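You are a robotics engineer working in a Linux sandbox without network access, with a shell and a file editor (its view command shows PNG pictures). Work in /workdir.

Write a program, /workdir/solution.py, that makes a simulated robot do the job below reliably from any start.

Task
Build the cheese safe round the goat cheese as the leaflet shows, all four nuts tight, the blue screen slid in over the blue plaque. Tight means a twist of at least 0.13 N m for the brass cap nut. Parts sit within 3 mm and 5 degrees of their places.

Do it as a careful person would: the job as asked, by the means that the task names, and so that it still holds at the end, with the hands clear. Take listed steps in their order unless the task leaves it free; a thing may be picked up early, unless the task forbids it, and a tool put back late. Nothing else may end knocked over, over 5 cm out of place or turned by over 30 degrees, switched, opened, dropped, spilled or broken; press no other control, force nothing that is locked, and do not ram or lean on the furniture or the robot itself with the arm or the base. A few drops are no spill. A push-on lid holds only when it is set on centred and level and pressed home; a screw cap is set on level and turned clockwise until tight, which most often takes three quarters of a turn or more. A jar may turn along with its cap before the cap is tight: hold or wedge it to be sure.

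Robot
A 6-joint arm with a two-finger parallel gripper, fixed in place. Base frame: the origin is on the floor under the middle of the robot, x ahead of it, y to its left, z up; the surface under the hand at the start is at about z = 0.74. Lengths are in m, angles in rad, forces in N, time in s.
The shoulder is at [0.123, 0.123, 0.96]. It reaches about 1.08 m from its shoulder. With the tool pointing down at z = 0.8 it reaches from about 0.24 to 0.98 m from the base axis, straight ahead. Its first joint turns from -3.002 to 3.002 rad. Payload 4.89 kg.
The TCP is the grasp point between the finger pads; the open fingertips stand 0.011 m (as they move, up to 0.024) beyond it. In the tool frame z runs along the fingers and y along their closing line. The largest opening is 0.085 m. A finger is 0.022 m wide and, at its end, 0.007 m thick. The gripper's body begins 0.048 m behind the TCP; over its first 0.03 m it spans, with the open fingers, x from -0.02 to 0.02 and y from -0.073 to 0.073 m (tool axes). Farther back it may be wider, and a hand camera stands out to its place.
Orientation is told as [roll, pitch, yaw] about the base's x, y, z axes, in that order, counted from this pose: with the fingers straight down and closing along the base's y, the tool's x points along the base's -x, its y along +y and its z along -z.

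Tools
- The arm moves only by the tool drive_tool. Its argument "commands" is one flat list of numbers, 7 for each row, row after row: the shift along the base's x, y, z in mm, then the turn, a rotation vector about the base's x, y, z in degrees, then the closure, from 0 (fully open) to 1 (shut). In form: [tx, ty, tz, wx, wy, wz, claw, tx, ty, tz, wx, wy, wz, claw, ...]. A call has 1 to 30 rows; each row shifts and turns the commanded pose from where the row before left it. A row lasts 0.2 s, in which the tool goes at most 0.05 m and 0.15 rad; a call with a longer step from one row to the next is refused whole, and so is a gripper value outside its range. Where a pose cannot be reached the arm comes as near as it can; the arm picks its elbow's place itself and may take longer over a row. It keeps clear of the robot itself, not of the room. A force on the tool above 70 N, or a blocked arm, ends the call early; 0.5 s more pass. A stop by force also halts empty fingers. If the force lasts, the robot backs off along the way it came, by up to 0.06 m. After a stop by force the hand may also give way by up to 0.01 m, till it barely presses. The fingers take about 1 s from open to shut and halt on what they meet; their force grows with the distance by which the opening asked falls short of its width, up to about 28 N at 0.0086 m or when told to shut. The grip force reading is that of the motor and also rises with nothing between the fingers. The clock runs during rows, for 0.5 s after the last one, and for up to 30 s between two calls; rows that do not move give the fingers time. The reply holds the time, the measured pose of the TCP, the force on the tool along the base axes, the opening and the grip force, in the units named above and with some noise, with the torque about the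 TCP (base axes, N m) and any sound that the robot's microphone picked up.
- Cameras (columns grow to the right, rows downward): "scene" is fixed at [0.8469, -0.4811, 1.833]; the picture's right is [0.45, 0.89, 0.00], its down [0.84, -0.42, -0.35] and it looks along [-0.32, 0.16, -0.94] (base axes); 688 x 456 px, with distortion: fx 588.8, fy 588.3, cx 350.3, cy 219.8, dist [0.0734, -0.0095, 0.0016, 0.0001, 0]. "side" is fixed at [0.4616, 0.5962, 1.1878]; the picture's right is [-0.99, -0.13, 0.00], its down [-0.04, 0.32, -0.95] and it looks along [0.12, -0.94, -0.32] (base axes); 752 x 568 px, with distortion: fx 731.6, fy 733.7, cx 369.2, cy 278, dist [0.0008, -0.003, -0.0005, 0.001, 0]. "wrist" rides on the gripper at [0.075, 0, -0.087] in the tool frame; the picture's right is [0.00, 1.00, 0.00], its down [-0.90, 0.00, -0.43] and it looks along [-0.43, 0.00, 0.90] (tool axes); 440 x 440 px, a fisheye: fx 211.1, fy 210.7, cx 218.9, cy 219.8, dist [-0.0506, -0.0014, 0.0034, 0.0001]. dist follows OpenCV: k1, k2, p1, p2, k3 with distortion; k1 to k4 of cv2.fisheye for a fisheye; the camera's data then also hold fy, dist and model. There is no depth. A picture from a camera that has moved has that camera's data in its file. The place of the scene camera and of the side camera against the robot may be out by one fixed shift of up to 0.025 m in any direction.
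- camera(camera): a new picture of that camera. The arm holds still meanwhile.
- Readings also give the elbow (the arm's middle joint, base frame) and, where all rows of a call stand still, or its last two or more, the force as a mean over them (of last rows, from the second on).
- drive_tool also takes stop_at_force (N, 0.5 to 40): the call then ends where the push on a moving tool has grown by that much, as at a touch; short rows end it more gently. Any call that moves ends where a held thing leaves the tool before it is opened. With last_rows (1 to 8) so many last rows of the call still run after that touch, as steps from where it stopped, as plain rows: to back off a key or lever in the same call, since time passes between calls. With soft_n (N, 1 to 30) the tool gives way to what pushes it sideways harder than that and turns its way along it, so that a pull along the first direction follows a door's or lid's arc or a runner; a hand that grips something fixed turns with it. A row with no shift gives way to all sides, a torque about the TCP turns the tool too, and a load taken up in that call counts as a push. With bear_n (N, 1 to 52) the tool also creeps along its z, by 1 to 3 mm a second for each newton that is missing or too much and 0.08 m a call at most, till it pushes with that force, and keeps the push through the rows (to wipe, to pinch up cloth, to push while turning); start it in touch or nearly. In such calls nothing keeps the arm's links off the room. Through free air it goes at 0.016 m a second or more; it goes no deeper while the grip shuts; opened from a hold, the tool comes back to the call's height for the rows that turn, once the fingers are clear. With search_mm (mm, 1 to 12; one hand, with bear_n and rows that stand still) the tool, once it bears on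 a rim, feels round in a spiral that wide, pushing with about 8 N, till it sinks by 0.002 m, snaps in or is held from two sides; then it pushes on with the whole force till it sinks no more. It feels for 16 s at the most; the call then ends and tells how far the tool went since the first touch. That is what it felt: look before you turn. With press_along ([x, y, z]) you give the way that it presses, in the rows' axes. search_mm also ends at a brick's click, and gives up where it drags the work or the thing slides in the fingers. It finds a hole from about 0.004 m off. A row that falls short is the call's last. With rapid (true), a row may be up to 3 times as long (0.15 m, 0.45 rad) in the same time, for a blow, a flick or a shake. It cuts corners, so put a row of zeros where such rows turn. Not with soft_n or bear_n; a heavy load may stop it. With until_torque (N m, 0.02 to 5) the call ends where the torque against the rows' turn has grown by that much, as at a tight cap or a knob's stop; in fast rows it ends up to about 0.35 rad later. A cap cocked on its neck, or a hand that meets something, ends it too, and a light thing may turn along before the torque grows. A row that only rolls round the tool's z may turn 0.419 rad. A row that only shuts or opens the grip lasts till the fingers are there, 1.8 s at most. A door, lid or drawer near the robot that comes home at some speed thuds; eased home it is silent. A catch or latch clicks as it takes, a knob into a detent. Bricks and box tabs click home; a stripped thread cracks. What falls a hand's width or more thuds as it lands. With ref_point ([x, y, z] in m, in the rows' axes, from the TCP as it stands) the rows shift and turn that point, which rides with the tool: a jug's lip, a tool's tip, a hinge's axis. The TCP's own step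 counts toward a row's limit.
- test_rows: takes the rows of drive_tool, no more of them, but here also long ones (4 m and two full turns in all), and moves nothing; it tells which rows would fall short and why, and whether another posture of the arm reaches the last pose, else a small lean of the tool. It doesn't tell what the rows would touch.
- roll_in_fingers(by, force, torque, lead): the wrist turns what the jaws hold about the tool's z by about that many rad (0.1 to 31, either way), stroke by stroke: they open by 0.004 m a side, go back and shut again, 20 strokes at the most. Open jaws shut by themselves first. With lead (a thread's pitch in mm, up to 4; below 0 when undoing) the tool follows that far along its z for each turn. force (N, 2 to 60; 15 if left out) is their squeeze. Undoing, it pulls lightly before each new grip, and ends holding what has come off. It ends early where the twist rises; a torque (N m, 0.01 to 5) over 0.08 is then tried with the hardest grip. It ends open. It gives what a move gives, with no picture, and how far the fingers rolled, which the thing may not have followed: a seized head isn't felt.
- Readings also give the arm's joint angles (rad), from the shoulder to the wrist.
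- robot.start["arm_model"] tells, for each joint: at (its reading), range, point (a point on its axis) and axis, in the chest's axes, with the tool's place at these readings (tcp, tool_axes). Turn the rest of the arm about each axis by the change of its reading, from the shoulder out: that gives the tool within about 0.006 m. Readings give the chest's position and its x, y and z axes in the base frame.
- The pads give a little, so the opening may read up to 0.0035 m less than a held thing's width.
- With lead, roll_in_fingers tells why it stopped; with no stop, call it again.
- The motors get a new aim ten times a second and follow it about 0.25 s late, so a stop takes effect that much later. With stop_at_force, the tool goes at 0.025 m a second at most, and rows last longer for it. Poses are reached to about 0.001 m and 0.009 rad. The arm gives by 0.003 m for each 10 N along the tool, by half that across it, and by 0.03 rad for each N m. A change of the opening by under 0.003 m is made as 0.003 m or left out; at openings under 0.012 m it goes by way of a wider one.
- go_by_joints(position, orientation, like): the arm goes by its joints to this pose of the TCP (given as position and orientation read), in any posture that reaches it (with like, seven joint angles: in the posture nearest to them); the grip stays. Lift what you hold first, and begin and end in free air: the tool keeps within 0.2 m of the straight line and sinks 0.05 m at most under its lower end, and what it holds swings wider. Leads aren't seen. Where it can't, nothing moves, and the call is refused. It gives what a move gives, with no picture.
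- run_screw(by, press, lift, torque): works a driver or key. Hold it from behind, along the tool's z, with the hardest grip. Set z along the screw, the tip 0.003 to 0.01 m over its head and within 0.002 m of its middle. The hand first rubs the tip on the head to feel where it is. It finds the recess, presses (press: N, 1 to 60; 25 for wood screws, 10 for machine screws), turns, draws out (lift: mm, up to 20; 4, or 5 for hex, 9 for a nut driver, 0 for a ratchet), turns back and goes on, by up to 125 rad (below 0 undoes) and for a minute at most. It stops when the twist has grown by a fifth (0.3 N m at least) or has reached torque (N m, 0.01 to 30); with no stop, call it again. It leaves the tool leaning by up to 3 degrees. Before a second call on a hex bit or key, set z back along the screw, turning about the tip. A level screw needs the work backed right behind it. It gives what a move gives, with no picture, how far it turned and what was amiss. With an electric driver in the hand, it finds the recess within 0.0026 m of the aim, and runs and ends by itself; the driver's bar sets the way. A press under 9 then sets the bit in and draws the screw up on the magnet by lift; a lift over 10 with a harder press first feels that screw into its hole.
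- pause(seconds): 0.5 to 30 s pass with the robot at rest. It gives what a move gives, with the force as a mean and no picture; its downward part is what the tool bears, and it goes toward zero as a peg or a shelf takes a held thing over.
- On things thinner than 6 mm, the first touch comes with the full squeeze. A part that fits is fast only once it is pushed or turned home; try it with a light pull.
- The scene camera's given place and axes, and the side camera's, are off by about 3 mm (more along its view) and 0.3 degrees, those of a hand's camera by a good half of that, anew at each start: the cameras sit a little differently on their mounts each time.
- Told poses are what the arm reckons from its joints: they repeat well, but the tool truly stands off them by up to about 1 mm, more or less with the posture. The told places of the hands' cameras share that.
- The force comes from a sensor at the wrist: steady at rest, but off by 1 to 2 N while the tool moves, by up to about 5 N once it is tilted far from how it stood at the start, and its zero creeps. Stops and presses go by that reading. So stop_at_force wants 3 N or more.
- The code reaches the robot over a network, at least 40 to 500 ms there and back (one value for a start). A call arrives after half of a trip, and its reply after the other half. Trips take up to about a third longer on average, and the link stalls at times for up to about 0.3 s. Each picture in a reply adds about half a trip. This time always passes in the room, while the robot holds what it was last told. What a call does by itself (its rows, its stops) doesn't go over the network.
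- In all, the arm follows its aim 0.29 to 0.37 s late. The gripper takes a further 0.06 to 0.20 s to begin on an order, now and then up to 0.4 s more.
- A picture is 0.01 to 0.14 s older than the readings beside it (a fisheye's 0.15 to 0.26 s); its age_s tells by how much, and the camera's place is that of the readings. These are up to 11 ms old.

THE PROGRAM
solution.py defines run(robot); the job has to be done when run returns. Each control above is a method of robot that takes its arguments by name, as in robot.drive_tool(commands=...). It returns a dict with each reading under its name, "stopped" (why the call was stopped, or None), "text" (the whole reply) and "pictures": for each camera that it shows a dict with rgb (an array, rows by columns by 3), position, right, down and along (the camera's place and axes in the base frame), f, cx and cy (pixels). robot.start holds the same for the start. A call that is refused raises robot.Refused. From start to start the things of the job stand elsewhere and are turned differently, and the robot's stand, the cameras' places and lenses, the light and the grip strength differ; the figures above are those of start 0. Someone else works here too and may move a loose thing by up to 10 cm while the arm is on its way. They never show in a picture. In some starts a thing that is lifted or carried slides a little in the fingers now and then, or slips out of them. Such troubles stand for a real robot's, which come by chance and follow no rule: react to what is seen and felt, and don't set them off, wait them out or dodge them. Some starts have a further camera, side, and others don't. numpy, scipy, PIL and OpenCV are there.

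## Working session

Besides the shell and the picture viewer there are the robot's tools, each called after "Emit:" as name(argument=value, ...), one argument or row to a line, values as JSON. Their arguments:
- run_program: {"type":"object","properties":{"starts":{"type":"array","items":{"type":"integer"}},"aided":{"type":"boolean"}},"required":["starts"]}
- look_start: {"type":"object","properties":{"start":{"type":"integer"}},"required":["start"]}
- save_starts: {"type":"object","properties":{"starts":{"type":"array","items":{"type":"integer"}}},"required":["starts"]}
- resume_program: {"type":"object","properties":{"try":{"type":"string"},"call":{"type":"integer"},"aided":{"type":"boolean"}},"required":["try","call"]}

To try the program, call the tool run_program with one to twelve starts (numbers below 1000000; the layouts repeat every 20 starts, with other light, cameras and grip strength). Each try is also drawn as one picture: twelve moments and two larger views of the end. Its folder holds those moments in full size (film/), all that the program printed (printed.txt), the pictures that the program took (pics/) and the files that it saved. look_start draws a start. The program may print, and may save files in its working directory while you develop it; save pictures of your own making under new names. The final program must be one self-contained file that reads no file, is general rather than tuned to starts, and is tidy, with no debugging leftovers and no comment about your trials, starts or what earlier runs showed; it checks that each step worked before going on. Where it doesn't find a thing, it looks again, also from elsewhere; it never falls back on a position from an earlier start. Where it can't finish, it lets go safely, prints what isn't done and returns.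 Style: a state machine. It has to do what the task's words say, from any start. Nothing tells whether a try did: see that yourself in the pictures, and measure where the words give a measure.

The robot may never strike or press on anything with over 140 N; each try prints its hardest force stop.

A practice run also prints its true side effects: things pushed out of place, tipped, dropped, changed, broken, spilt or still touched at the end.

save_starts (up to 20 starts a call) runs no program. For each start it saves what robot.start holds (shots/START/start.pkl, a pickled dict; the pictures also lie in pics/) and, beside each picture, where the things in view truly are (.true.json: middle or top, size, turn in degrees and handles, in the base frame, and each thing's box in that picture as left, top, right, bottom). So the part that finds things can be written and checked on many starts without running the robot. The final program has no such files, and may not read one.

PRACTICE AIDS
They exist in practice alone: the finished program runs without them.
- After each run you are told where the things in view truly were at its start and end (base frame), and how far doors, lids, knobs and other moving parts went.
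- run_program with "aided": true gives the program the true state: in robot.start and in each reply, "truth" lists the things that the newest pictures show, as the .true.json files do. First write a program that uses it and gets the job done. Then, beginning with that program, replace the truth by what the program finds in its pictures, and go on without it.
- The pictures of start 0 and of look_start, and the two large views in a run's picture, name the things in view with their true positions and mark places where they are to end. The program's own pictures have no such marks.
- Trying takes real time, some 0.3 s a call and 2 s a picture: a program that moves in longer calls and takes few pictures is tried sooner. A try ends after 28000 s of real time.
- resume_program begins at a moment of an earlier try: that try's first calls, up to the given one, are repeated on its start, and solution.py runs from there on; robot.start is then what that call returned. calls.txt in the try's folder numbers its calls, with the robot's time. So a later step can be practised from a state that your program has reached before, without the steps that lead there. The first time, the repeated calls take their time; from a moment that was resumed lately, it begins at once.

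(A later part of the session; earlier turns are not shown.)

```bash
cd /workdir && sed -n 1,300p src/70_job.py
```

```text
# ---------------------------------------------------------------- the job

State = enum.Enum('State', 'FIND_BASE CALIBRATE SURVEY FIND_PLAQUE CHOOSE LOCATE APPROACH GRASP LIFT ALIGN INSERT SLIDE_IN '
                           'RELEASE FASTEN VERIFY PARK SQUARE_UP RECOVER FINISH GIVE_UP END')

HEADROOM = 0.195  # over the table; clears everything but the leaflet
TIGHT = 0.22      # N m
PATIENCE = 16     # setbacks allowed between one part and the next


class Job:
    """The state machine. Each state is a method that returns the next state."""

    def __init__(self, robot):
        self.arm = Arm(robot)
        self.camera = HandCamera(self.arm)
        self.floor = TABLE
        self.base = self.rack = self.leaflet = self.ground = None
        self.is_oriented = False
        self.loose = {part: [] for part in ORDER}   # poses of the parts that are still to be fetched
        self.fitted = {part: {} for part in ORDER}  # poses on the base, by slot
        self.part = self.where = None               # the kind in work, and where that part last stood
        self.hold = self.slot = self.seat = None    # the plan for it
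        self.held = self.gripped = None             # its pose in the tool's frame, now and when it was gripped
        self.is_tight = False
        self.setbacks = 0

    def run(self):
        state = State.FIND_BASE
        while state is not State.END:
            state = self.step(state)

    def step(self, state):
        try:
            return getattr(self, state.name.lower())()
        except (Setback, self.arm.robot.Refused) as reason:
            return State.END if state is State.GIVE_UP else self.retry(State.RECOVER, reason)

    def retry(self, state, reason):
        """Counts a setback and goes on with this state, unless there have been too many."""
        print(f'{self.part.name if self.part else "base"}: {reason}')
        self.setbacks += 1
        return state if self.setbacks <= PATIENCE else State.GIVE_UP

    # ------------------------------------------------ what is known

    def fittings(self):
        """The parts put on the base, as (shape, pose) pairs."""
        return [(part.shape, self.base @ seat) for part in ORDER for seat in self.fitted[part].values()]

    def kit(self):
        """The safe, the rack and the loose parts, without the one in work."""
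        rack = [] if self.rack is None else [(RACK, self.rack)]
        return [(BASE_WITH_RODS, self.base)] + self.fittings() + rack + [(part.shape, where) for part in ORDER for where in self.loose[part]]

    def obstacles(self):
        return self.kit() + ([] if self.leaflet is None else [(LEAFLET, self.leaflet)])

    def open_seats(self, part):
        return [slot for slot in range(len(part.seats)) if slot not in self.fitted[part]]

    def on_safe(self, where):
        return np.abs((inverse(self.base) @ where)[:2, 3]).max() < 0.11

    def in_rack(self, where):
        return self.rack is not None and apart(where, self.rack) < 0.075 and is_upright(where)

    def leave(self, where):
        """Notes that the part in work is loose again, and is the next to be fetched."""
        self.loose[self.part].insert(0, where)
        self.where = self.held = None

    def spot(self, part, views, centre, half, wanted):
        """Further parts of a kind in these views. If too few stand on the table, it also looks for fallen ones."""
        tall = [thing for thing in self.kit() if thing[0] not in (NUT, CHEESE, ROOF) or self.on_safe(thing[1])]
        views = [view.behind(tall) for view in views]
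        found = [where for where in part.find(views, centre, half, self.floor)
                 if not self.on_safe(where) and all(apart(where, known) > 0.015 for known in self.loose[part])]
        if len(found) < wanted and part is self.part:
            views = [view.behind((part.shape, where) for where in found) for view in views]
            found += part.find_fallen(views, centre, half, self.floor)
            if part.perch:
                found += filter(self.on_safe, part.find(views, self.base[:3, 3], 0.11, self.floor + part.perch * MM))
        return found

    def track_rack(self, views, centre, half):
        """Finds the rack again and moves the screens in it along."""
        filled = [self.rack is None or any(apart(where, rack_slot(self.rack, slot)) < 0.019 for where in self.loose[part])
                  for slot, part in enumerate(RACKED)]
        rack = find_rack(views, centre, half, self.floor, filled)
        if rack is None:
            return
        for part in set(RACKED):
            is_short = len(self.loose[part]) < len(self.open_seats(part))
            slots = [(filled[slot], rack_slot(rack, slot)) for slot in range(4) if RACKED[slot] is part]
            self.loose[part] = ([where for where in self.loose[part] if not self.in_rack(where)]
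                                + [where for is_filled, where in slots if is_filled or is_short and part.stands_at(views, where)])
        self.rack = rack

    def track_safe(self, view):
        """Refines the base's pose from a view of it or of its roof. Tells whether it was seen."""
        shape, seat = (ROOF, self.fitted[ROOFS][0]) if self.fitted[ROOFS] else (BASE, np.eye(4))
        view = view.behind(thing for thing in self.fittings() if thing[0] is not shape)
        where, share = fit(view, shape, self.base @ seat, (3 * MM, 3 * MM, 0.5 * MM, 1e-6, 1e-6, 0.03), (4, 3, 2))
        if share > 0.6:
            self.base = where @ inverse(seat)
        return share > 0.6

    def refind_safe(self):
        """Looks for the safe from above, where it was and round about."""
        view = self.look_down(self.base[:3, 3], 0.32, bearing(self.base[:3, 3]) + np.sin(2.4 * self.setbacks))
        if self.track_safe(view):
            return
        seat = self.fitted[ROOFS].get(0)
        found = (find_base([view], self.base[:3, 3], 0.15, self.floor) if seat is None
                 else find_roof([view], self.base[:3, 3], 0.15, self.floor + seat[2, 3]))
        for where in found:
            self.base = level(*where[:2, 3], self.floor, yaw_of(self.base) + wrap(yaw_of(where) - yaw_of(self.base), QUARTER))

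    # ------------------------------------------------ planning

    def effort(self, tool, opening, things):
        """How awkward it is to bring the hand straight down to a pose; infinite if that cannot be done."""
        hand = gripper_shape(opening * MM)
        if not attainable(tool) or carry(tool, np.vstack([hand.points, WRIST.points]))[:, 2].min() < self.floor + 1.5 * MM:
            return np.inf
        room = min(gap((shape, shifted(tool, UP * rise)), things, 0.015) for shape in (hand, WRIST) for rise in (0, 0.03, 0.07))
        return np.inf if room < 2.5 * MM else (0.015 - room) / (3 * MM) + abs(twist_of(tool)) / 3

    def plan(self, ways):
        """Settles on the cheapest of these ways to take the part, and on its seat. Tells whether there is one.

        Where no hold serves for putting it in as well, there is no seat, and the part is to be parked and gripped anew.
        """
        part, things = self.part, self.obstacles()
        best, detour = (np.inf,), 20
        for cost, hold, alike in ways:
            if cost >= best[0]:
                break
            pick, where = min(((self.effort(where @ hold, part.wide, things), where) for where in alike), key=lambda pair: pair[0])
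            if cost + pick + detour < best[0]:
                best = (cost + pick + detour, where, hold, None, None)
            if cost + pick >= best[0] or not is_upright(where):
                continue
            for slot, turn in itertools.product(self.open_seats(part), part.symmetry):
                seat = part.seats[slot] @ level(0, 0, 0, turn)
                total = cost + pick + self.effort(self.base @ seat @ hold, part.width + 10, things)
                if total < best[0]:
                    best = (total, where, hold, slot, seat)
        if best[0] < np.inf:
            self.where, self.hold, self.slot, self.seat = best[1:]
        return best[0] < np.inf

    def parking_place(self, postures, holds):
        """A level pose on the table with room for the part in these postures, and for the hand in these holds."""
        places = plan_grid(self.base[:3, 3], 0.6, 0.02, self.floor + 0.01).reshape(-1, 3)
        reach = np.linalg.norm(places[:, :2], axis=1)
        places, shape, things = places[(reach > 0.42) & (reach < 0.8)], self.part.shape, self.obstacles()
        room = np.min([solid.distance(carry(inverse(where), places)) for other, where in things for solid in other.solids]
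                      + [0.02 - self.ground.distance(places)], axis=0)
        merit = np.minimum(room, shape.radius + 0.05) - 0.05 * np.linalg.norm(places - self.arm.aim[:3, 3], axis=1)

        def cost(spot):
            poses = [spot @ posture for posture in postures]
            space = min(min(gap((shape, where), things, 0.06), 0.04 - self.ground.distance(carry(where, shape.points)).max()) for where in poses)
            if space < 0.012:
                return np.inf
            return max(self.effort(where @ hold, self.part.wide, things) for where in poses for hold in holds) - space / (10 * MM)

        for place in places[np.argsort(-merit)[self.setbacks:120:4]]:
            best = min((level(*place[:2], self.floor, yaw) for yaw in turns(15)), key=cost)
            if cost(best) < 3:
                return best
        raise Setback('there is no room to put it down')

    # ------------------------------------------------ moving and looking

    def look(self):
        return self.camera.look()

    def near_leaflet(self, tool):
        load = [(gripper_shape(WIDEST), tool), (WRIST, tool)] + ([] if self.held is None else [(self.part.shape, tool @ self.held)])
        return self.leaflet is not None and min(gap(thing, [(LEAFLET, self.leaflet)]) for thing in load) < 0.025

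    def cruising_height(self):
        """The tool's height at which it and its load pass over the things on the table."""
        if self.held is None:
            return self.floor + HEADROOM + 0.025
        points = carry(self.held, self.part.shape.points)
        hanging = points[:, 2] if self.part is ROOFS else np.linalg.norm(points, axis=1)
        return self.floor + HEADROOM + hanging.max()

    def travel(self, goal):
        height = self.cruising_height()
        poses = self.arm.route(goal, height)
        if any(self.near_leaflet(tool) for tool in poses if tool[2, 3] > height - MM):
            poses = self.arm.route(goal, height + 0.11)
        self.arm.follow(poses)

    def look_down(self, place, height, yaw=None):
        """A picture from over a place, with the tool at least this high over the table."""
        swing = swing_at(place)
        twist = np.clip(wrap(swing - (bearing(place) if yaw is None else yaw)), -2.6, 2.6)
        tool = tool_down((place[0], place[1], self.floor + height), swing - twist)
        while self.near_leaflet(within_reach(tool)):
            tool = shifted(tool, UP * 0.03)
        self.travel(tool)
        return self.look()

    def look_at(self, place, height, yaw):
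        """A picture from nearly straight over a place, with the hand beside it."""
        return self.look_down(place + 0.03 * heading(yaw), height, yaw)

    # ------------------------------------------------ the part in the hand

    def holding(self):
        return self.arm.is_squeezing and abs(self.arm.opening / MM - self.part.width) < 2.5

    def check_hold(self, view):
        """Updates the part's pose in the hand. Tells whether it is still held well enough to be put in."""
        if not self.holding():
            raise Setback('it has left the fingers')
        if self.part.is_watched:
            self.held = fit_held(view, self.part.seen_held, self.held, self.part.bite * MM)
        change = self.held @ inverse(self.gripped)
        return np.linalg.norm(change[:3, 3]) < self.part.leeway * MM and np.linalg.norm(turn_of(change)) < 5 * DEG

    def tool_at(self, height, nudge=(0, 0)):
        """The tool's pose that has the held part this many mm over its seat."""
        return self.base @ self.seat @ level(*np.multiply((*nudge, height), MM)) @ inverse(self.held)

    def height(self):
        """How many mm the held part is over its seat."""
        return (inverse(self.base @ self.seat) @ self.arm.told @ self.held)[2, 3] / MM

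    def aim_at(self, height, nudge=(0, 0)):
        self.arm.settle(self.tool_at(height, nudge), self.held[:3, 3])

    def track_past_load(self, view):
        return self.track_safe(view.behind([(self.part.shape, view.tool @ self.held)]))

    def measure(self):
        """Looks at the held part and at the safe. Tells whether the hold is good and whether the safe was seen."""
        view = self.look()
        return self.check_hold(view), self.track_past_load(view) or self.part is ROOFS

    def lower(self):
        """Goes straight down until the part touches, slowly where it may. Tells whether it is on its seat."""
        for mark, step in ((self.part.entry - 17, 1), (8, 3), (-5, 1)):
            if -5 <= mark < self.height() - 1:
                if not self.arm.creep(shifted(self.arm.aim, UP * (mark - self.height()) * MM), 3.5, step * MM):
                    break
        if not self.holding():
            raise Setback('it has left the fingers')
        return self.height() < self.part.seated

    def back_off(self, height, nudge=(0, 0)):
        """Rises to a height over the seat, looks where the safe is now and aims anew."""
        self.arm.rise((height - self.height()) * MM)
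        self.track_past_load(self.look())
        self.aim_at(height, nudge)

    def let_go(self, opening):
        self.arm.grip(opening * MM)
        self.held = None
        self.arm.rise(0.04)

    def set_down(self):
        """Brings the held part to rest on the table, still in the fingers. Returns its pose."""
        arm, rest = self.arm, self.where
        if isinstance(self.part, FlyScreen):
            return self.wipe_level()
        if self.seat is not None and apart(arm.aim @ self.held, rest) < 0.03 and not self.on_safe(rest):
            arm.move(shifted(rest @ inverse(self.held), UP * max((arm.aim @ self.held - rest)[2, 3], 0.01)), 0.005)
        else:
            is_across = abs(self.held[2, 2]) < 0.35
            posture = lying(self.part.shape) if is_across else np.eye(4)
            rest = self.parking_place([posture], [inverse(self.held)] + ([self.part.slanting_hold()] if is_across else [])) @ posture
            self.travel(shifted(rest @ inverse(self.held), UP * 0.05))
            self.check_hold(self.look())
            arm.move(shifted(rest @ inverse(self.held), UP * 0.025), 0.01)
        arm.creep(shifted(rest @ inverse(self.held), UP * -6 * MM), 4, 1.5 * MM)
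        return rest

    def wipe_level(self):
        """Wipes a screen to and fro on the table, so that it turns in the fingers until it stands square. Returns its pose."""
        arm, lane = self.arm, 0.1
        ends = [level(x, 0, 0) for x in (lane / 2, -lane / 2)]
        spot = self.parking_place(ends, [inverse(self.held)])
        tool = spot @ ends[0] @ inverse(self.held)
        self.travel(shifted(tool, UP * 0.08))
        arm.creep(shifted(tool, UP * -0.02), 4, 3 * MM)
        for stroke in (-lane, 0.6 * lane):
            arm.wipe(stroke * spot[:3, 0])
        return level(*(arm.told @ self.held)[:2, 3], self.floor, yaw_of(arm.told))

    def seen_at(self, view):
        """The part's pose from its seat, or None if the view does not show it there."""
```

```bash
cd /workdir && sed -n 300,580p src/70_job.py
```

```text
        """The part's pose from its seat, or None if the view does not show it there."""
        part, seat = self.part, self.base @ self.seat
        spreads = (3 * MM, 3 * MM, 1e-6) if part is CHEESES else (0.7 * MM, 0.7 * MM, 4 * MM)
        fits = [fit(view.behind(self.fittings()), part.seen_held, seat @ level(0, 0, z * MM), (*spreads, 1e-6, 1e-6, 0.01), (4, 3, 2))
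                for z in ((0,) if part in (CHEESES, NUTS) else (0, 8, 16, 24))]
        where, share = max(fits, key=lambda pair: pair[1] - pair[0][2, 3] * 5)
        return inverse(seat) @ where if share > 0.6 else None

    # ------------------------------------------------ states

    def find_base(self):
        for station in [self.arm.aim[:3, 3]] + [0.6 * heading(angle) for angle in (-0.6, 0.1, -1.2, 0.7)]:
            for self.base in find_base([self.look_down(station, 0.38)], station, 0.6, self.floor):
                return State.CALIBRATE
        return State.GIVE_UP

    def calibrate(self):
        """Measures the base, the table's height and the hand camera's place on the tool."""
        centre = self.base[:3, 3]
        self.travel(tool_down(centre + UP * 0.32, bearing(centre)))
        shots = [self.camera.shoot()]
        for base in find_base([self.camera.develop(*shots[0])], centre, 0.15, self.floor):
            for twist in (135, 45, -45, -135):
                self.arm.follow(self.arm.route(tool_down(base[:3, 3] + UP * 0.19, swing_at(base[:3, 3]) - twist * DEG), 0))
                shots.append(self.camera.shoot())
            mount, base, share = calibrate([self.camera.develop(*shot) for shot in shots], base)
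            if share > 0.8:
                self.camera.mount, self.base, self.floor, self.is_oriented = mount, base, base[2, 3], False
                return State.SURVEY
        return self.retry(State.FIND_BASE, 'its pictures do not agree')

    def survey(self):
        """Looks over the table, from more places as long as something is missing."""
        centre, views = self.base[:3, 3], []
        radius = np.clip(np.linalg.norm(centre[:2]) + 0.1, 0.55, 0.72)
        middle = bearing(centre) + 0.12 * np.sin(2.4 * self.setbacks)
        wanted = {part: len(self.open_seats(part)) for part in ORDER if self.open_seats(part)}
        for outward, sweep in ((0, (0.55, 0, -0.55)), (-0.17, (-0.9, -0.3, 0.3, 0.9)), (0.13, (0.8, 0.3, -0.3, -0.8))):
            views += [self.look_down((radius + outward) * heading(middle + turn), 0.38) for turn in sweep]
            if self.leaflet is None:
                self.leaflet = find_leaflet(views, centre + 0.3 * heading(bearing(centre)), 0.35, self.floor)
            self.track_rack(views, centre, 0.6)
            for part in wanted:
                self.loose[part] = [where for where in self.loose[part] if part in RACKED and is_upright(where)]
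                self.loose[part] += self.spot(part, views, centre, 0.65, wanted[part] - len(self.loose[part]))
            if all(len(self.loose[part]) >= count for part, count in wanted.items()):
                break
        if self.ground is None:
            corners = np.vstack([carry(where, shape.points) for shape, where in self.kit() if shape is not NUT])
            self.ground = Solid([(x, y, self.floor + z) for x, y, _ in corners for z in (-1, 1)])
        return State.CHOOSE if self.is_oriented else State.FIND_PLAQUE

    def find_plaque(self):
        """Turns the base's frame so that the plaque lies on its -y side."""
        sides = [self.base @ level(0, 0, 0, k * QUARTER) for k in range(4)]
        possible = []
        for side in sorted(sides, key=lambda side: side[:2, 1] @ self.base[:2, 3], reverse=True):
            view = self.look_down(carry(side, (0, -0.15, 0)), 0.225, yaw_of(side) + QUARTER)
            mark = plaque_mark(view.behind(self.obstacles()[1:]), side)
            if mark is None or mark > 0.12:
                possible.append(side)
            if mark is not None and mark > 0.3:
                possible = [side]
                break
        if len(possible) != 1:
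            return self.retry(State.FIND_BASE, 'its plaque is not seen')
        self.base, self.is_oriented = possible[0], True
        return State.CHOOSE

    def choose(self):
        self.part = next((part for part in ORDER if self.open_seats(part)), None)
        if self.part is None:
            return State.FINISH
        return State.LOCATE if self.loose[self.part] else self.retry(State.SURVEY, 'none is seen')

    def locate(self):
        """Looks at the next part from above, and round about in case it has been moved."""
        part, expected = self.part, self.loose[self.part][0]
        place = part.middle(expected)
        is_screen = part in RACKED and is_upright(expected)
        yaw = bearing(place) + (wrap(yaw_of(expected) - bearing(place), np.pi) if is_screen else 0)
        view = self.look_at(place, 0.32 if self.on_safe(expected) and part is ROOFS else 0.225, yaw)
        if is_screen and self.in_rack(expected):
            self.track_rack([view], self.rack[:3, 3], 0.12)
        found = [self.loose[part].pop(0)] if self.loose[part] else []
        if is_screen:
            found = [part.seek(view, where) for where in found]
        elif not self.on_safe(expected):
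            found = sorted(self.spot(part, [view], place, 0.13, 1), key=lambda where: np.linalg.norm(part.middle(where) - place))
        self.where = part.refine(view.behind(self.fittings()), found[0]) if found else None
        self.seat, self.is_tight = None, False
        return self.retry(State.SURVEY, 'it is not where it was') if self.where is None else State.APPROACH

    def approach(self):
        """Brings the open fingers round the part, after a last look from close by."""
        part, arm = self.part, self.arm
        if not self.plan(part.holds(self.where)):
            self.loose[part].append(self.where)
            self.where = None
            return self.retry(State.SURVEY if len(self.loose[part]) == 1 else State.LOCATE, 'the hand cannot get at it')
        arm.set_opening(part.wide * MM)
        self.travel(shifted(self.where @ self.hold, UP * (part.bite + 20) * MM))
        exact = part.refine(self.look().behind(self.fittings()), self.where)
        if exact is None:
            self.leave(self.where)
            return self.retry(State.LOCATE, 'it has moved')
        change, self.where = inverse(self.where) @ exact, exact
        if np.linalg.norm(change[:3, 3]) > 5 * MM or np.linalg.norm(turn_of(change)) > (6 if is_upright(exact) else 15) * DEG:
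            return self.retry(State.APPROACH, 'it is not as it seemed')
        if arm.creep(exact @ self.hold, 6, 5 * MM):
            return State.GRASP
        self.let_go(part.wide)
        self.leave(exact)
        return self.retry(State.LOCATE, 'the fingers met something')

    def grasp(self):
        self.arm.grip(self.part.squeeze * MM)
        if not self.holding():
            self.let_go(self.part.wide)
            self.leave(self.where)
            return self.retry(State.LOCATE, 'the fingers missed it')
        change = inverse(self.look().tool) @ self.where @ self.hold
        self.held = self.gripped = pose((change[0, 3], 0, change[2, 3]), (0, turn_of(change)[1], 0)) @ inverse(self.hold)
        return State.LIFT

    def lift(self):
        self.arm.rise(0.035, 0.012)
        if not self.check_hold(self.look()):
            return self.retry(State.PARK, 'it has slid in the fingers')
        return self.retry(State.PARK, 'it has to be gripped anew') if self.seat is None else State.ALIGN

    def align(self):
        """Brings the part over its seat, close above the place where it enters."""
        tool = self.tool_at(0)
        if self.part is not CHEESES or apart(tool, self.arm.aim) > 0.015:
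            self.travel(shifted(tool, UP * max(self.cruising_height() - tool[2, 3], (self.part.entry + 30) * MM)))
        is_held_well, is_seen = self.measure()
        if not is_seen:
            self.refind_safe()
            return self.retry(State.ALIGN, 'the safe has moved')
        if is_held_well:
            self.arm.move(self.tool_at(self.height()), 0.01)
            is_free = self.arm.creep(self.tool_at(self.part.entry + 5), 3.5, 3 * MM)
            if not is_free and self.height() < self.part.seated:
                return State.RELEASE
            is_held_well = is_free and self.measure()[0]
        if not is_held_well:
            return self.retry(State.PARK, 'it has slid in the fingers')
        self.aim_at(self.part.entry + 5)
        return State.SLIDE_IN if self.part in RACKED else State.INSERT

    def insert(self):
        """Lowers the part to its seat; where it catches, aims anew and feels for the way in."""
        for width in (1.5, 2, 2.5, 3):
            if self.lower():
                return State.RELEASE
            self.back_off(self.height() + 3)
            if not self.lower():
                self.arm.feel_in(width)
        return State.RELEASE if self.lower() else self.retry(State.PARK, 'it does not go in')

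    def slide_in(self):
        """Lowers a screen into its grooves. Bearing down would turn it in the fingers, so it is tried spot by spot."""
        is_centred = abs(self.held[0, 3]) < 0.02
        for nudge in ((0, 0), (1.4, 0), (-1.4, 0), (0, 1.2), (0, -1.2), (2.6, 0), (-2.6, 0), None) if is_centred else (None,):
            if self.lower():
                if self.height() > 2:
                    self.arm.creep(self.tool_at(-2), 10, MM)
                return State.RELEASE
            if nudge is not None:
                self.back_off(max(self.height() + 3, self.part.entry + 5), nudge)
        return self.retry(State.PARK, 'it does not go in')

    def release(self):
        self.where = self.base @ self.seat
        if self.part is not NUTS:
            self.let_go(self.part.width + 12)
            return State.VERIFY
        self.arm.grip(28 * MM)
        self.held = None
        return State.FASTEN

    def fasten(self):
        """Turns the nut that sits on its stud until it is tight. One that binds at once is turned back off."""
        arm, total = self.arm, 0.0
        place = carry(self.where, NUTS.hold(0, NUTS.tips + 5.5, 0, 0)[:3, 3])
        arm.settle(tool_down(place, yaw_of(arm.aim)), np.array([0, 0, 0.015]))
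        while not self.is_tight and total < 70:
            rolled, self.is_tight = arm.roll(by=24, force=15, torque=TIGHT, lead=0.8)
            total += max(rolled, 5)
        if total < 15:
            self.is_tight = False
            arm.roll(by=-total - 6, force=30, lead=-0.8)
        self.let_go(28)
        return State.VERIFY

    def verify(self):
        """Looks whether the part is in its place, from further sides if need be."""
        part, yaw = self.part, yaw_of(self.arm.aim)
        seat = self.base @ self.seat
        for place, turn in ((self.base[:3, 3], 0), (seat[:3, 3], 0), (seat[:3, 3], QUARTER), (seat[:3, 3], -QUARTER)):
            view = self.look_at(place, 0.26, yaw + turn)
            if part is not ROOFS:
                self.track_safe(view.behind([(part.shape, seat)]))
            off = self.seen_at(view)
            if off is not None:
                break
        self.where = None
        if off is None:
            return self.retry(State.SURVEY, 'it is not on its seat')
        if not part.is_home(off) or part is NUTS and not self.is_tight:
            self.leave(self.base @ self.seat @ (level(0, 0, 5.5 * MM) if part is NUTS else off))
            return self.retry(State.LOCATE, 'it is not home')
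        self.fitted[part][self.slot] = self.seat
        if part is ROOFS:
            self.fitted[part][self.slot] = self.seat @ level(*np.clip(off[:2, 3], -0.8 * MM, 0.8 * MM), 0)
        self.setbacks = 0
        return State.CHOOSE

    def park(self):
        """Puts the held part down on the table, to be gripped anew."""
        rest = self.set_down()
        if self.part in RACKED:
            self.arm.grip(self.part.wide * MM)
            self.where, self.held = rest, None
            return State.SQUARE_UP
        self.let_go(self.part.wide)
        self.leave(rest)
        return State.LOCATE

    def square_up(self):
        """Moves the open fingers along a standing screen to a new hold, without leaving it."""
        part, arm = self.part, self.arm
        arm.move(self.where @ part.hold(30 * (part is FLY_SCREENS), part.tips, 0, 0), 0.008)
        where = part.seek(self.look(), self.where)
        if not self.plan([(cost, hold, [where]) for cost, hold, _ in part.holds(where)]):
            raise Setback('the hand cannot get at it')
        arm.move(self.where @ self.hold, 0.008)
        return State.GRASP

    def recover(self):
        """Gets clear after an unforeseen stop, or after the part has left the fingers."""
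        arm = self.arm
        if self.held is not None:
            if self.holding():
                return State.PARK
            under = arm.aim @ self.held
            if apart(under, self.where) > 0.03:
                self.where = level(*self.part.middle(under)[:2], self.floor, yaw_of(under))
        self.let_go(max(arm.opening / MM, self.part.width + 12 if self.part else 0))
        if not self.is_oriented:
            return State.FIND_BASE
        self.refind_safe()
        if self.where is not None and self.seat is not None and apart(self.where, self.base @ self.seat) < 0.02:
            return State.VERIFY
        if self.where is not None:
            self.leave(self.where)
        return State.CHOOSE

    def finish(self):
        self.arm.rise(0.08)
        print('The cheese safe is built.')
        return State.END

    def give_up(self):
        print('Not done: ' + ', '.join(f'{len(self.open_seats(part))} x {part.name}' for part in ORDER if self.open_seats(part)))
        if self.held is not None and self.holding():
            self.set_down()
            self.let_go(self.part.wide)
        self.arm.rise(0.05)
        return State.END


def run(robot):
    Job(robot).run()
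```

```bash
cd /workdir && cat devshim.py devjob.py mk.sh build.sh ev.sh ed.py; echo ------; cat dev.py; echo -----; cat t2.py; echo ----; cat t3.py; echo ----; cat s1.py
```

```text
# ================================================================ DEV
import pickle, time
np.set_printoptions(suppress=True, linewidth=200, precision=2)
class Rec:
    def __init__(s, robot):
        s.r=robot; s.start=robot.start; s.Refused=robot.Refused; s.shots=[]; s.n=0; s.last=robot.start; s.truth=list(robot.start.get('truth',[])); s.tag=''
        s.f=open('log.txt','w')
    def log(s,*a): print(*a,file=s.f,flush=True)
    def __getattr__(s,name):
        def call(**kw):
            s.n+=1
            r=getattr(s.r,name)(**kw)
            if name=='camera':
                p=dict(r['pictures'][kw['camera']]); p['name']='%d'%s.n; p['tag']=s.tag; p['read']={k:v for k,v in r.items() if k!='pictures'}; p['width']=s.last['gripper_width']; p['last']={k:v for k,v in s.last.items() if k!='pictures'}
                s.shots.append(p)
                if 'truth' in r: s.truth=r['truth']
            elif name!='test_rows':
                s.last=r
                c=kw.get('commands'); o={k:v for k,v in kw.items() if k!='commands'}
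                extra=' | '.join(l for l in r['text'].split('\n') if not l.startswith(('time','position','orientation','force:','ft_torque','gripper_','joint','elbow','chest','truth','mean force')))
                extra=extra.replace("the force on the tool changed by as much as was asked; the commanded pose now lies on the row's line, as far along as the tool got",'touch')
                s.log('  #%d'%s.n,name[:5],len(c)//7 if c else '',*o.values(),'z %.1f'%(r['position'][2]*1000),'F',r.get('mean force',r['force']),'w %.1f'%(r['gripper_width']*1000),r['gripper_force'],extra[:500])
            return r
        return call
    def save(s): pickle.dump(s.shots,open('shots.pkl','wb'))
def tp(x): return level(x['centre'][0],x['centre'][1],x['foot_top_z'][0],x['yaw']*DEG)
def tp(x): return level(x['centre'][0],x['centre'][1],x['foot_top_z'][0],x['yaw']*DEG)
TRUE={'post':'grooved post','cheese':'dry goat cheese','fly screen':'fly screen','roof':'slotted roof board','nut':'brass cap nut','blue screen':'blue sliding screen'}
def six(m): return 'None' if m is None else '(%.1f %.1f %.1f | %.0f %.0f %.0f)'%(*(m[:3,3]*1000),*(turn_of(m)*1000))
_fit=fit; SH=[]
def fit(*a,**k):
    r=_fit(*a,**k); SH.append(round(float(r[1]),2)); return r
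class DevJob(Job):
    def step(s,state):
        R=s.arm.robot; R.tag=state.name+':'+(s.part.name if s.part else '')
        R.log('==',R.tag,'call',R.n,'t %.0f'%s.arm.reading['time'])
        s.dump(state); s.cur=state.name
        return super().step(state)
    def retry(s,state,reason):
        s.arm.robot.log('   RETRY',s.part and s.part.name,s.cur,'->',state.name,'#%d'%s.arm.robot.n,reason)
        if 'none is seen' in str(reason):
            s.misses=getattr(s,'misses',0)+1
            if s.misses%2==0:
                s.arm.robot.log('   SKIP',s.part.name); k=s.open_seats(s.part)[0]; s.fitted[s.part][k]=s.part.seats[k]; s.setbacks=0; return State.CHOOSE
        if s.held is not None and state is State.RECOVER and not s.holding():
            R=s.arm.robot; R.log('   DROP',s.part.name,'from',(s.arm.told@s.held)[:3,3]*1000-(0,0,740),'origin',s.where[:2,3]*1000,'base',s.base[:2,3]*1000,'t %.1f'%(s.arm.reading['time']-s.t0))
            R.camera(camera='scene'); R.log('   NOW',[(x['centre'],x['tilt']) for x in R.truth if x['name']==TRUE[s.part.name] and (x['tilt']>3 or np.linalg.norm(x['centre'][:2]-s.arm.told[:2,3])<0.06)])
        return super().retry(state,reason)
    def dump(s,state):
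        d={k:v for k,v in s.__dict__.items() if k not in('arm','camera','part','loose','fitted')}
        d['cam']={k:v for k,v in s.camera.__dict__.items() if k!='arm'}
        if d.get('ground') is not None: d['ground']=d['ground'].points
        d['_']=(state.name,ORDER.index(s.part) if s.part else None,[s.loose[p] for p in ORDER],[s.fitted[p] for p in ORDER],s.arm.aim,s.arm.closure)
        s.arm.robot.states.setdefault(s.arm.robot.n,pickle.dumps(d))
    def restore(s,b):
        d=pickle.loads(b); state,part,loose,fitted,s.arm.aim,s.arm.closure=d.pop('_'); s.camera.__dict__.update(d.pop('cam')); s.__dict__.update(d)
        if s.ground is not None: s.ground=Solid(s.ground)
        s.part=None if part is None else ORDER[part]; s.loose=dict(zip(ORDER,loose)); s.fitted=dict(zip(ORDER,fitted)); return State[state]
    def look(s):
        v=super().look(); R=s.arm.robot
        R.shots[-1].update(tool=v.tool,mount=s.camera.mount,white=s.camera.white,gripped=s.gripped,base=s.base,held=s.held,where=s.where,seat=s.seat,aim=s.arm.aim,part=s.part and s.part.name,floor=s.floor,fitted=[dict(s.fitted[p]) for p in ORDER],loose=[list(s.loose[p]) for p in ORDER],rack=s.rack,leaflet=s.leaflet)
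        if s.held is not None:
            c=carry(v.tool@s.held,s.part.shape.middle); x=s.true_part(c)
            if x is not None and isinstance(s.part,FlyScreen):
                e=v.tool[:3,:3].T@(x['centre']-c)*1000
                if np.abs(e).max()>2.5: R.log('   SCREEN OFF #%d'%R.n,e,x['tilt'])
        return v
    def true_part(s,near):
        c=[x for x in s.arm.robot.truth if x['name']==TRUE[s.part.name]]
        return min(c,key=lambda x:np.linalg.norm(np.subtract(x['centre'],near))) if c else None
    def check_hold(s,v):
        R=s.arm.robot; g=s.held; r=super().check_hold(v)
        c=carry(v.tool@s.held,s.part.shape.middle); x=s.true_part(c); s.te=None if x is None else (v.tool[:3,:3].T@(x['centre']-c)*1000,x['tilt'])
        ch=s.held@inverse(g); sl=np.linalg.norm(ch[:3,3])>0.002 or np.linalg.norm(turn_of(ch))>0.015
        if sl or (x is not None and np.abs(s.te[0]).max()>2.5 and not isinstance(s.part,FlyScreen)): R.log('   SLID' if sl else '   MISS',s.part.name,s.cur,'#%d'%R.n,six(ch),r,'true-est',s.te)
        return r
    def track_safe(s,v):
        b0=s.base; r=super().track_safe(v); R=s.arm.robot
        x=[x for x in R.truth if x['name']=='cheese safe base']
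        R.log('   track #%d'%R.n,SH[-1],(inverse(b0)@s.base)[:3,3]*1000,'true-est',(np.array(x[0]['centre'][:2])-s.base[:2,3])*1000 if x else None)
        return r
    def lower(s):
        r=super().lower(); s.arm.robot.log('   lower',s.part.name,'%.1f'%s.height()); return r
    def seen_at(s,v):
        part,seat=s.part,s.seat; SH.clear(); r=super().seen_at(v); x=s.true_part(carry(s.base@seat,part.shape.middle))
        s.arm.robot.log('   seen',part.name,'#%d'%s.arm.robot.n,SH,six(r),'true',x and (carry(inverse(s.base@seat),x['centre'])-part.shape.middle)*1000); return r
    def lift(s):
        s.t0=s.arm.reading['time']; return super().lift()
    def survey(s):
        r=super().survey(); s.arm.robot.log('   stock',[len(s.loose[p]) for p in ORDER],s.leaflet is not None); return r
    def plan(s,ways):
        r=super().plan(ways)
        if r and (s.seat is None or abs(lean_of(s.hold)[1])>0.3): s.arm.robot.log('   plan',s.part.name,'hold x %.0f lean %.0f'%(s.hold[0,3]*1000,np.degrees(lean_of(s.hold)[1])),s.slot)
        return r
    def grasp(s):
        x=s.true_part(s.part.middle(s.where))
        if x is not None and (not is_upright(s.where) or x['tilt']>3): s.arm.robot.log('   NOTE lying true-est',(x['centre']-s.part.middle(s.where))*1000,x['tilt'],x['yaw'],'%.0f'%np.degrees(yaw_of(s.where)))
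        return super().grasp()
    def travel(s,goal):
        key=s.part and (s.part.name,len(s.fitted[s.part]))
        if s.cur=='ALIGN' and key in INJECT and key not in s.__dict__.setdefault('injected',[]):
            s.injected.append(key); poses=s.arm.route(goal,s.cruising_height()); f=INJECT[key]
            if f is None: f=np.random.default_rng(int(s.base[0,3]*1e5)+len(s.injected)).uniform(0.1,0.75)
            s.arm.follow(poses[:max(1,int(f*len(poses)))]); s.arm.grip((s.part.width+8)*MM); s.arm.robot.pause(seconds=1); raise Setback('injected drop')
        super().travel(goal)
INJECT={}
def run(robot):
    R=Rec(robot); R.states={}
    job=DevJob(R); state=State.FIND_BASE
    if RESUME:
        R.n=RESUME[1]; state=job.restore(pickle.load(open('/workdir/runs/%s/states.pkl'%RESUME[0],'rb'))[R.n])
    try:
        while state is not State.END: state=job.step(state)
    finally:
        R.save(); pickle.dump(R.states,open('states.pkl','wb'))
#!/bin/bash
cd /workdir; ./build.sh; (cat core.py devshim.py; echo "RESUME=${1:-None}"; cat devjob.py $2) > solution.py; python3 -m py_compile solution.py
#!/bin/bash
cd /workdir; cat src/[0-9]*.py > core.py
#!/bin/bash
for d in "$@"; do echo "#### $d"; grep -E '^   (RETRY|SLID|MISS|DROP|NOW|SKIP|SCREEN|plan|stock|NOTE)|heard|Traceback|Error' runs/$d/log.txt | sed 's/array//; s/true-est/te/; s/ \+/ /g; s/the commanded.*//' | awk '{k=$1 $2 $3 $4; if(k==p && ($1=="RETRY"||$1=="SCREEN")) n++; else n=0; p=k; if(n<2) print}' | cut -c1-${W:-150}; done
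def sub(p,*pairs):
    s=open(p).read()
    for a,b in pairs:
        assert s.count(a)==1,(p,a,s.count(a))
        s=s.replace(a,b)
    open(p,'w').write(s)
def cut(p,a,b,new):
    s=open(p).read(); i=s.index(a); j=s.index(b,i); open(p,'w').write(s[:i]+new+s[j:])
------
import pickle,cv2,numpy as np,time
from core import *
from vw import load,sheet
def overlay(view,items,scale=3,crop=None):
    im=np.clip(view.rgb*190,0,255).astype(np.uint8)
    im=cv2.resize(im,None,fx=scale,fy=scale,interpolation=cv2.INTER_CUBIC)
    allp=[]
    for shape,where in items:
        e=Edges(view,shape,where)
        if not len(e.points): continue
        px,n=e.lay(inverse(view.camera)@where); allp.append(px)
        for p in px: cv2.circle(im,tuple(np.round((p+0.5)*scale-0.5).astype(int).tolist()),1,(0,255,0),-1)
    if crop and allp:
        p=np.vstack(allp); lo=np.maximum((p.min(0)-crop)*scale,0).astype(int); hi=((p.max(0)+crop)*scale).astype(int)
        im=im[lo[1]:hi[1],lo[0]:hi[0]]
    return im
def things(S):
    seen=[]
    for p in S.values():
        for x in p['read'].get('truth',[]):
            if not any(x['name']==y['name'] and np.linalg.norm(np.subtract(x['centre'],y['centre']))<0.003 for y in seen): seen.append(x)
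    return seen
def tp(x,z=None): return level(x['centre'][0],x['centre'][1],x['foot_top_z'][0] if z is None else z,x['yaw']*DEG)
def shots(run):
    import __main__
    return {p['name']:p for p in pickle.load(open(f'runs/{run}/shots.pkl','rb'))}
def view_of(p): return View(p,p['tool'] if 'tool' in p else camera_of(p)@inverse(MOUNT),p['width'],p.get('mount',MOUNT),p.get('white'))
def six(m): return '(%.1f %.1f %.1f | %.1f %.1f %.1f)'%(*(m[:3,3]*1000),*(turn_of(m)*1000))
np.set_printoptions(suppress=True,linewidth=200,precision=2)
-----
from dev import *
import glob,os
def along(view,shape,held,slack):
    local=inverse(view.camera)@view.tool; edges=Edges(view,shape,view.tool@held,hidden_too=True)
    opts=[shifted(held,-view.tool[2,:3]*d) for d in np.arange(-0.016,slack,0.001)]
    sc=[edges.score(local@o) for o in opts]
    return settle_held(view,shape,opts[int(np.argmax(sc))],(0.2*MM,0.2*MM,2*MM,0.002,0.002,0.002))
for run in sorted(glob.glob('runs/019*')+glob.glob('runs/020*')+glob.glob('runs/022*')):
    S=shots(run[5:]); prev=None
    for n,p in S.items():
        if not p['tag'].endswith('post') or p.get('held') is None: prev=None; continue
        v=view_of(p); g=p['gripped'] if p.get('gripped') is not None else p['held']; sh=POSTS.seen_held
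        a,sa=settle_held(v,sh,g,STILL); b,sb=along(v,sh,g,0.033)
        t=[x for x in p['read'].get('truth',[]) if x['name']=='grooved post']
        c0=carry(v.tool@g,POST.middle); x=min(t,key=lambda x:np.linalg.norm(x['centre']-c0)); e=v.tool[:3,:3].T@(x['centre']-c0)*1000
        dz=(b@inverse(g))[2,3]*1000
        if abs(dz)>1.2 or abs(e[2])>2.2 or sa<0.7:
            c,sc=search_held(v,sh,g,0.033)
            print(run[5:],n,p['tag'][:3],'true',e.round(1),'still %.2f'%sa,'along %.2f %.1f'%(sb,dz),'free %.2f'%sc,'ctr',((carry(c,POST.middle)-carry(g,POST.middle))*1000).round(1),'%.0f'%(turn_of(c@inverse(g))[1]*1000))
----
from dev import *
import glob
ims=[]
for run in sorted(glob.glob('runs/020*')):
    S=shots(run[5:]); row=[]
    for n,p in S.items():
        if p['tag'] not in('ALIGN:nut','VERIFY:nut'): continue
        b=[x for x in p['read'].get('truth',[]) if x['name']=='slotted roof board']; v=view_of(p); roof=p['fitted'][3].get(0)
        things=[(q.shape,p['base']@s) for q,f in zip(ORDER,p['fitted']) for s in f.values() if q is not ROOFS]
        things.append((NUT,v.tool@p['gripped'] if p['held'] is not None else p['base']@p['seat']))
        vb=v.behind(things); w,s=fit(vb,ROOF,p['base']@roof,(3*MM,3*MM,0.5*MM,1e-6,1e-6,0.03),(4,3,2))
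        e=(np.array(b[0]['centre'][:2])-w[:2,3])*1000
        row.append('%s%s %.2f %.1f,%.1f'%(p['tag'][0],n,s,*e))
        if np.linalg.norm(e)>2.4 and len(ims)<6: ims.append(overlay(vb,[(ROOF,w)],2)); print(run,n)
    print(run[9:],' | '.join(row))
sheet(ims,'v/a.png',3,440)
----
from dev import *
import sys
S=pickle.load(open(sys.argv[1]+'/shots.pkl','rb'))
if len(sys.argv)==2: print(' '.join(p['name']+':'+p['tag'].replace(' ','_')[-14:] for p in S)); sys.exit()
S={p['name']:p for p in S}
ims=[]
for a in sys.argv[3:]:
    n,*c=a.split(':'); im=S[n]['rgb']
    if c: x0,y0,x1,y1=map(int,c[0].split(',')); im=im[y0:y1,x0:x1]
    ims.append(im)
cols=int(sys.argv[2]); sheet(ims,'v/a.png',cols,1320//cols)
```

```bash
cd /workdir && sed -i "s/        if p\['tag'\] not in('ALIGN:nut','VERIFY:nut'): continue/        if p['tag'] not in('ALIGN:nut','VERIFY:nut') or 'fitted' not in p: continue/" t3.py && ./build.sh && python3 t3.py; ls runs | tail -30
```

```text
start10 A283 0.86 -1.2,0.7 | A286 0.80 -0.6,0.1 | V297 0.90 -0.2,-0.6 | A308 0.83 -0.3,-0.7 | A311 0.79 -0.9,-0.7 | V323 0.92 -0.0,-0.1 | A334 0.85 -0.3,-0.4 | A337 0.78 -0.9,-0.4 | V348 0.89 -0.4,0.3 | A359 0.84 -2.4,0.1
start11 A262 0.86 0.0,-0.4 | A265 0.84 0.3,-0.6 | V275 0.99 0.3,0.5 | A286 0.74 0.5,0.7
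runs/020_start4 341
runs/020_start4 367
runs/020_start4 370
start4 A341 0.76 -3.5,0.2 | A344 0.76 -1.0,-0.4 | V356 0.91 -0.2,-0.5 | A367 0.77 -1.2,-2.4 | A370 0.75 -1.8,-3.0 | V382 0.90 -0.6,-0.5 | A393 0.85 -0.3,-0.4 | A396 0.82 -0.8,-0.0 | V409 0.87 -0.3,-1.0
runs/020_start5 255
start5 A252 0.78 -2.0,-1.1 | A255 0.83 -2.2,-1.9
runs/020_start6 384
start6 A257 0.81 -0.8,1.0 | A260 0.86 -0.8,0.7 | V273 0.86 -0.1,-0.2 | A284 0.98 0.0,-0.4 | A287 1.00 -0.1,0.1 | V299 0.93 -0.1,0.1 | A310 0.88 -0.0,1.3 | A329 0.95 -0.2,1.8 | A332 0.83 -0.1,0.5 | A381 0.98 -0.0,1.6 | A384 0.79 2.3,2.5 | V396 0.84 0.1,0.0
runs/020_start7 250
start7 A250 0.68 -3.1,-0.3 | A253 0.52 -2.7,-1.4 | V266 0.98 -0.5,-0.0 | A279 0.68 -0.5,0.3
start8 A271 0.66 -0.6,0.4 | A274 0.69 0.7,0.1 | V289 0.98 0.1,1.0 | A300 0.99 -0.5,1.0 | A303 0.97 -0.3,1.0 | V314 0.97 -0.5,1.0 | A325 0.69 -1.2,0.9 | A328 0.68 -0.2,1.2 | V339 0.99 -0.1,0.9 | A350 0.84 0.2,1.0 | A353 0.99 0.2,0.6 | V363 0.96 -0.1,0.9
start9 A258 0.76 -0.5,1.3 | A261 0.68 0.1,0.3 | V273 1.00 -0.3,1.0 | A284 0.86 0.0,0.6 | A287 0.84 -0.0,0.5 | V297 0.99 0.5,0.7 | A308 0.87 0.6,0.0 | A311 0.86 0.6,0.2 | V323 0.98 -0.2,1.0 | A334 0.69 -0.4,1.5
014_start2
015_start3
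015_start4
015_start5
016_start2
017_start2
018_start5
019_start0
019_start1
019_start3
019_start4
020_start10
020_start11
020_start4
020_start5
020_start6
020_start7
020_start8
020_start9
021_start4
022_start12
022_start13
022_start14
022_start15
022_start16
022_start17
022_start18
022_start19
022_start21
022_start23
```

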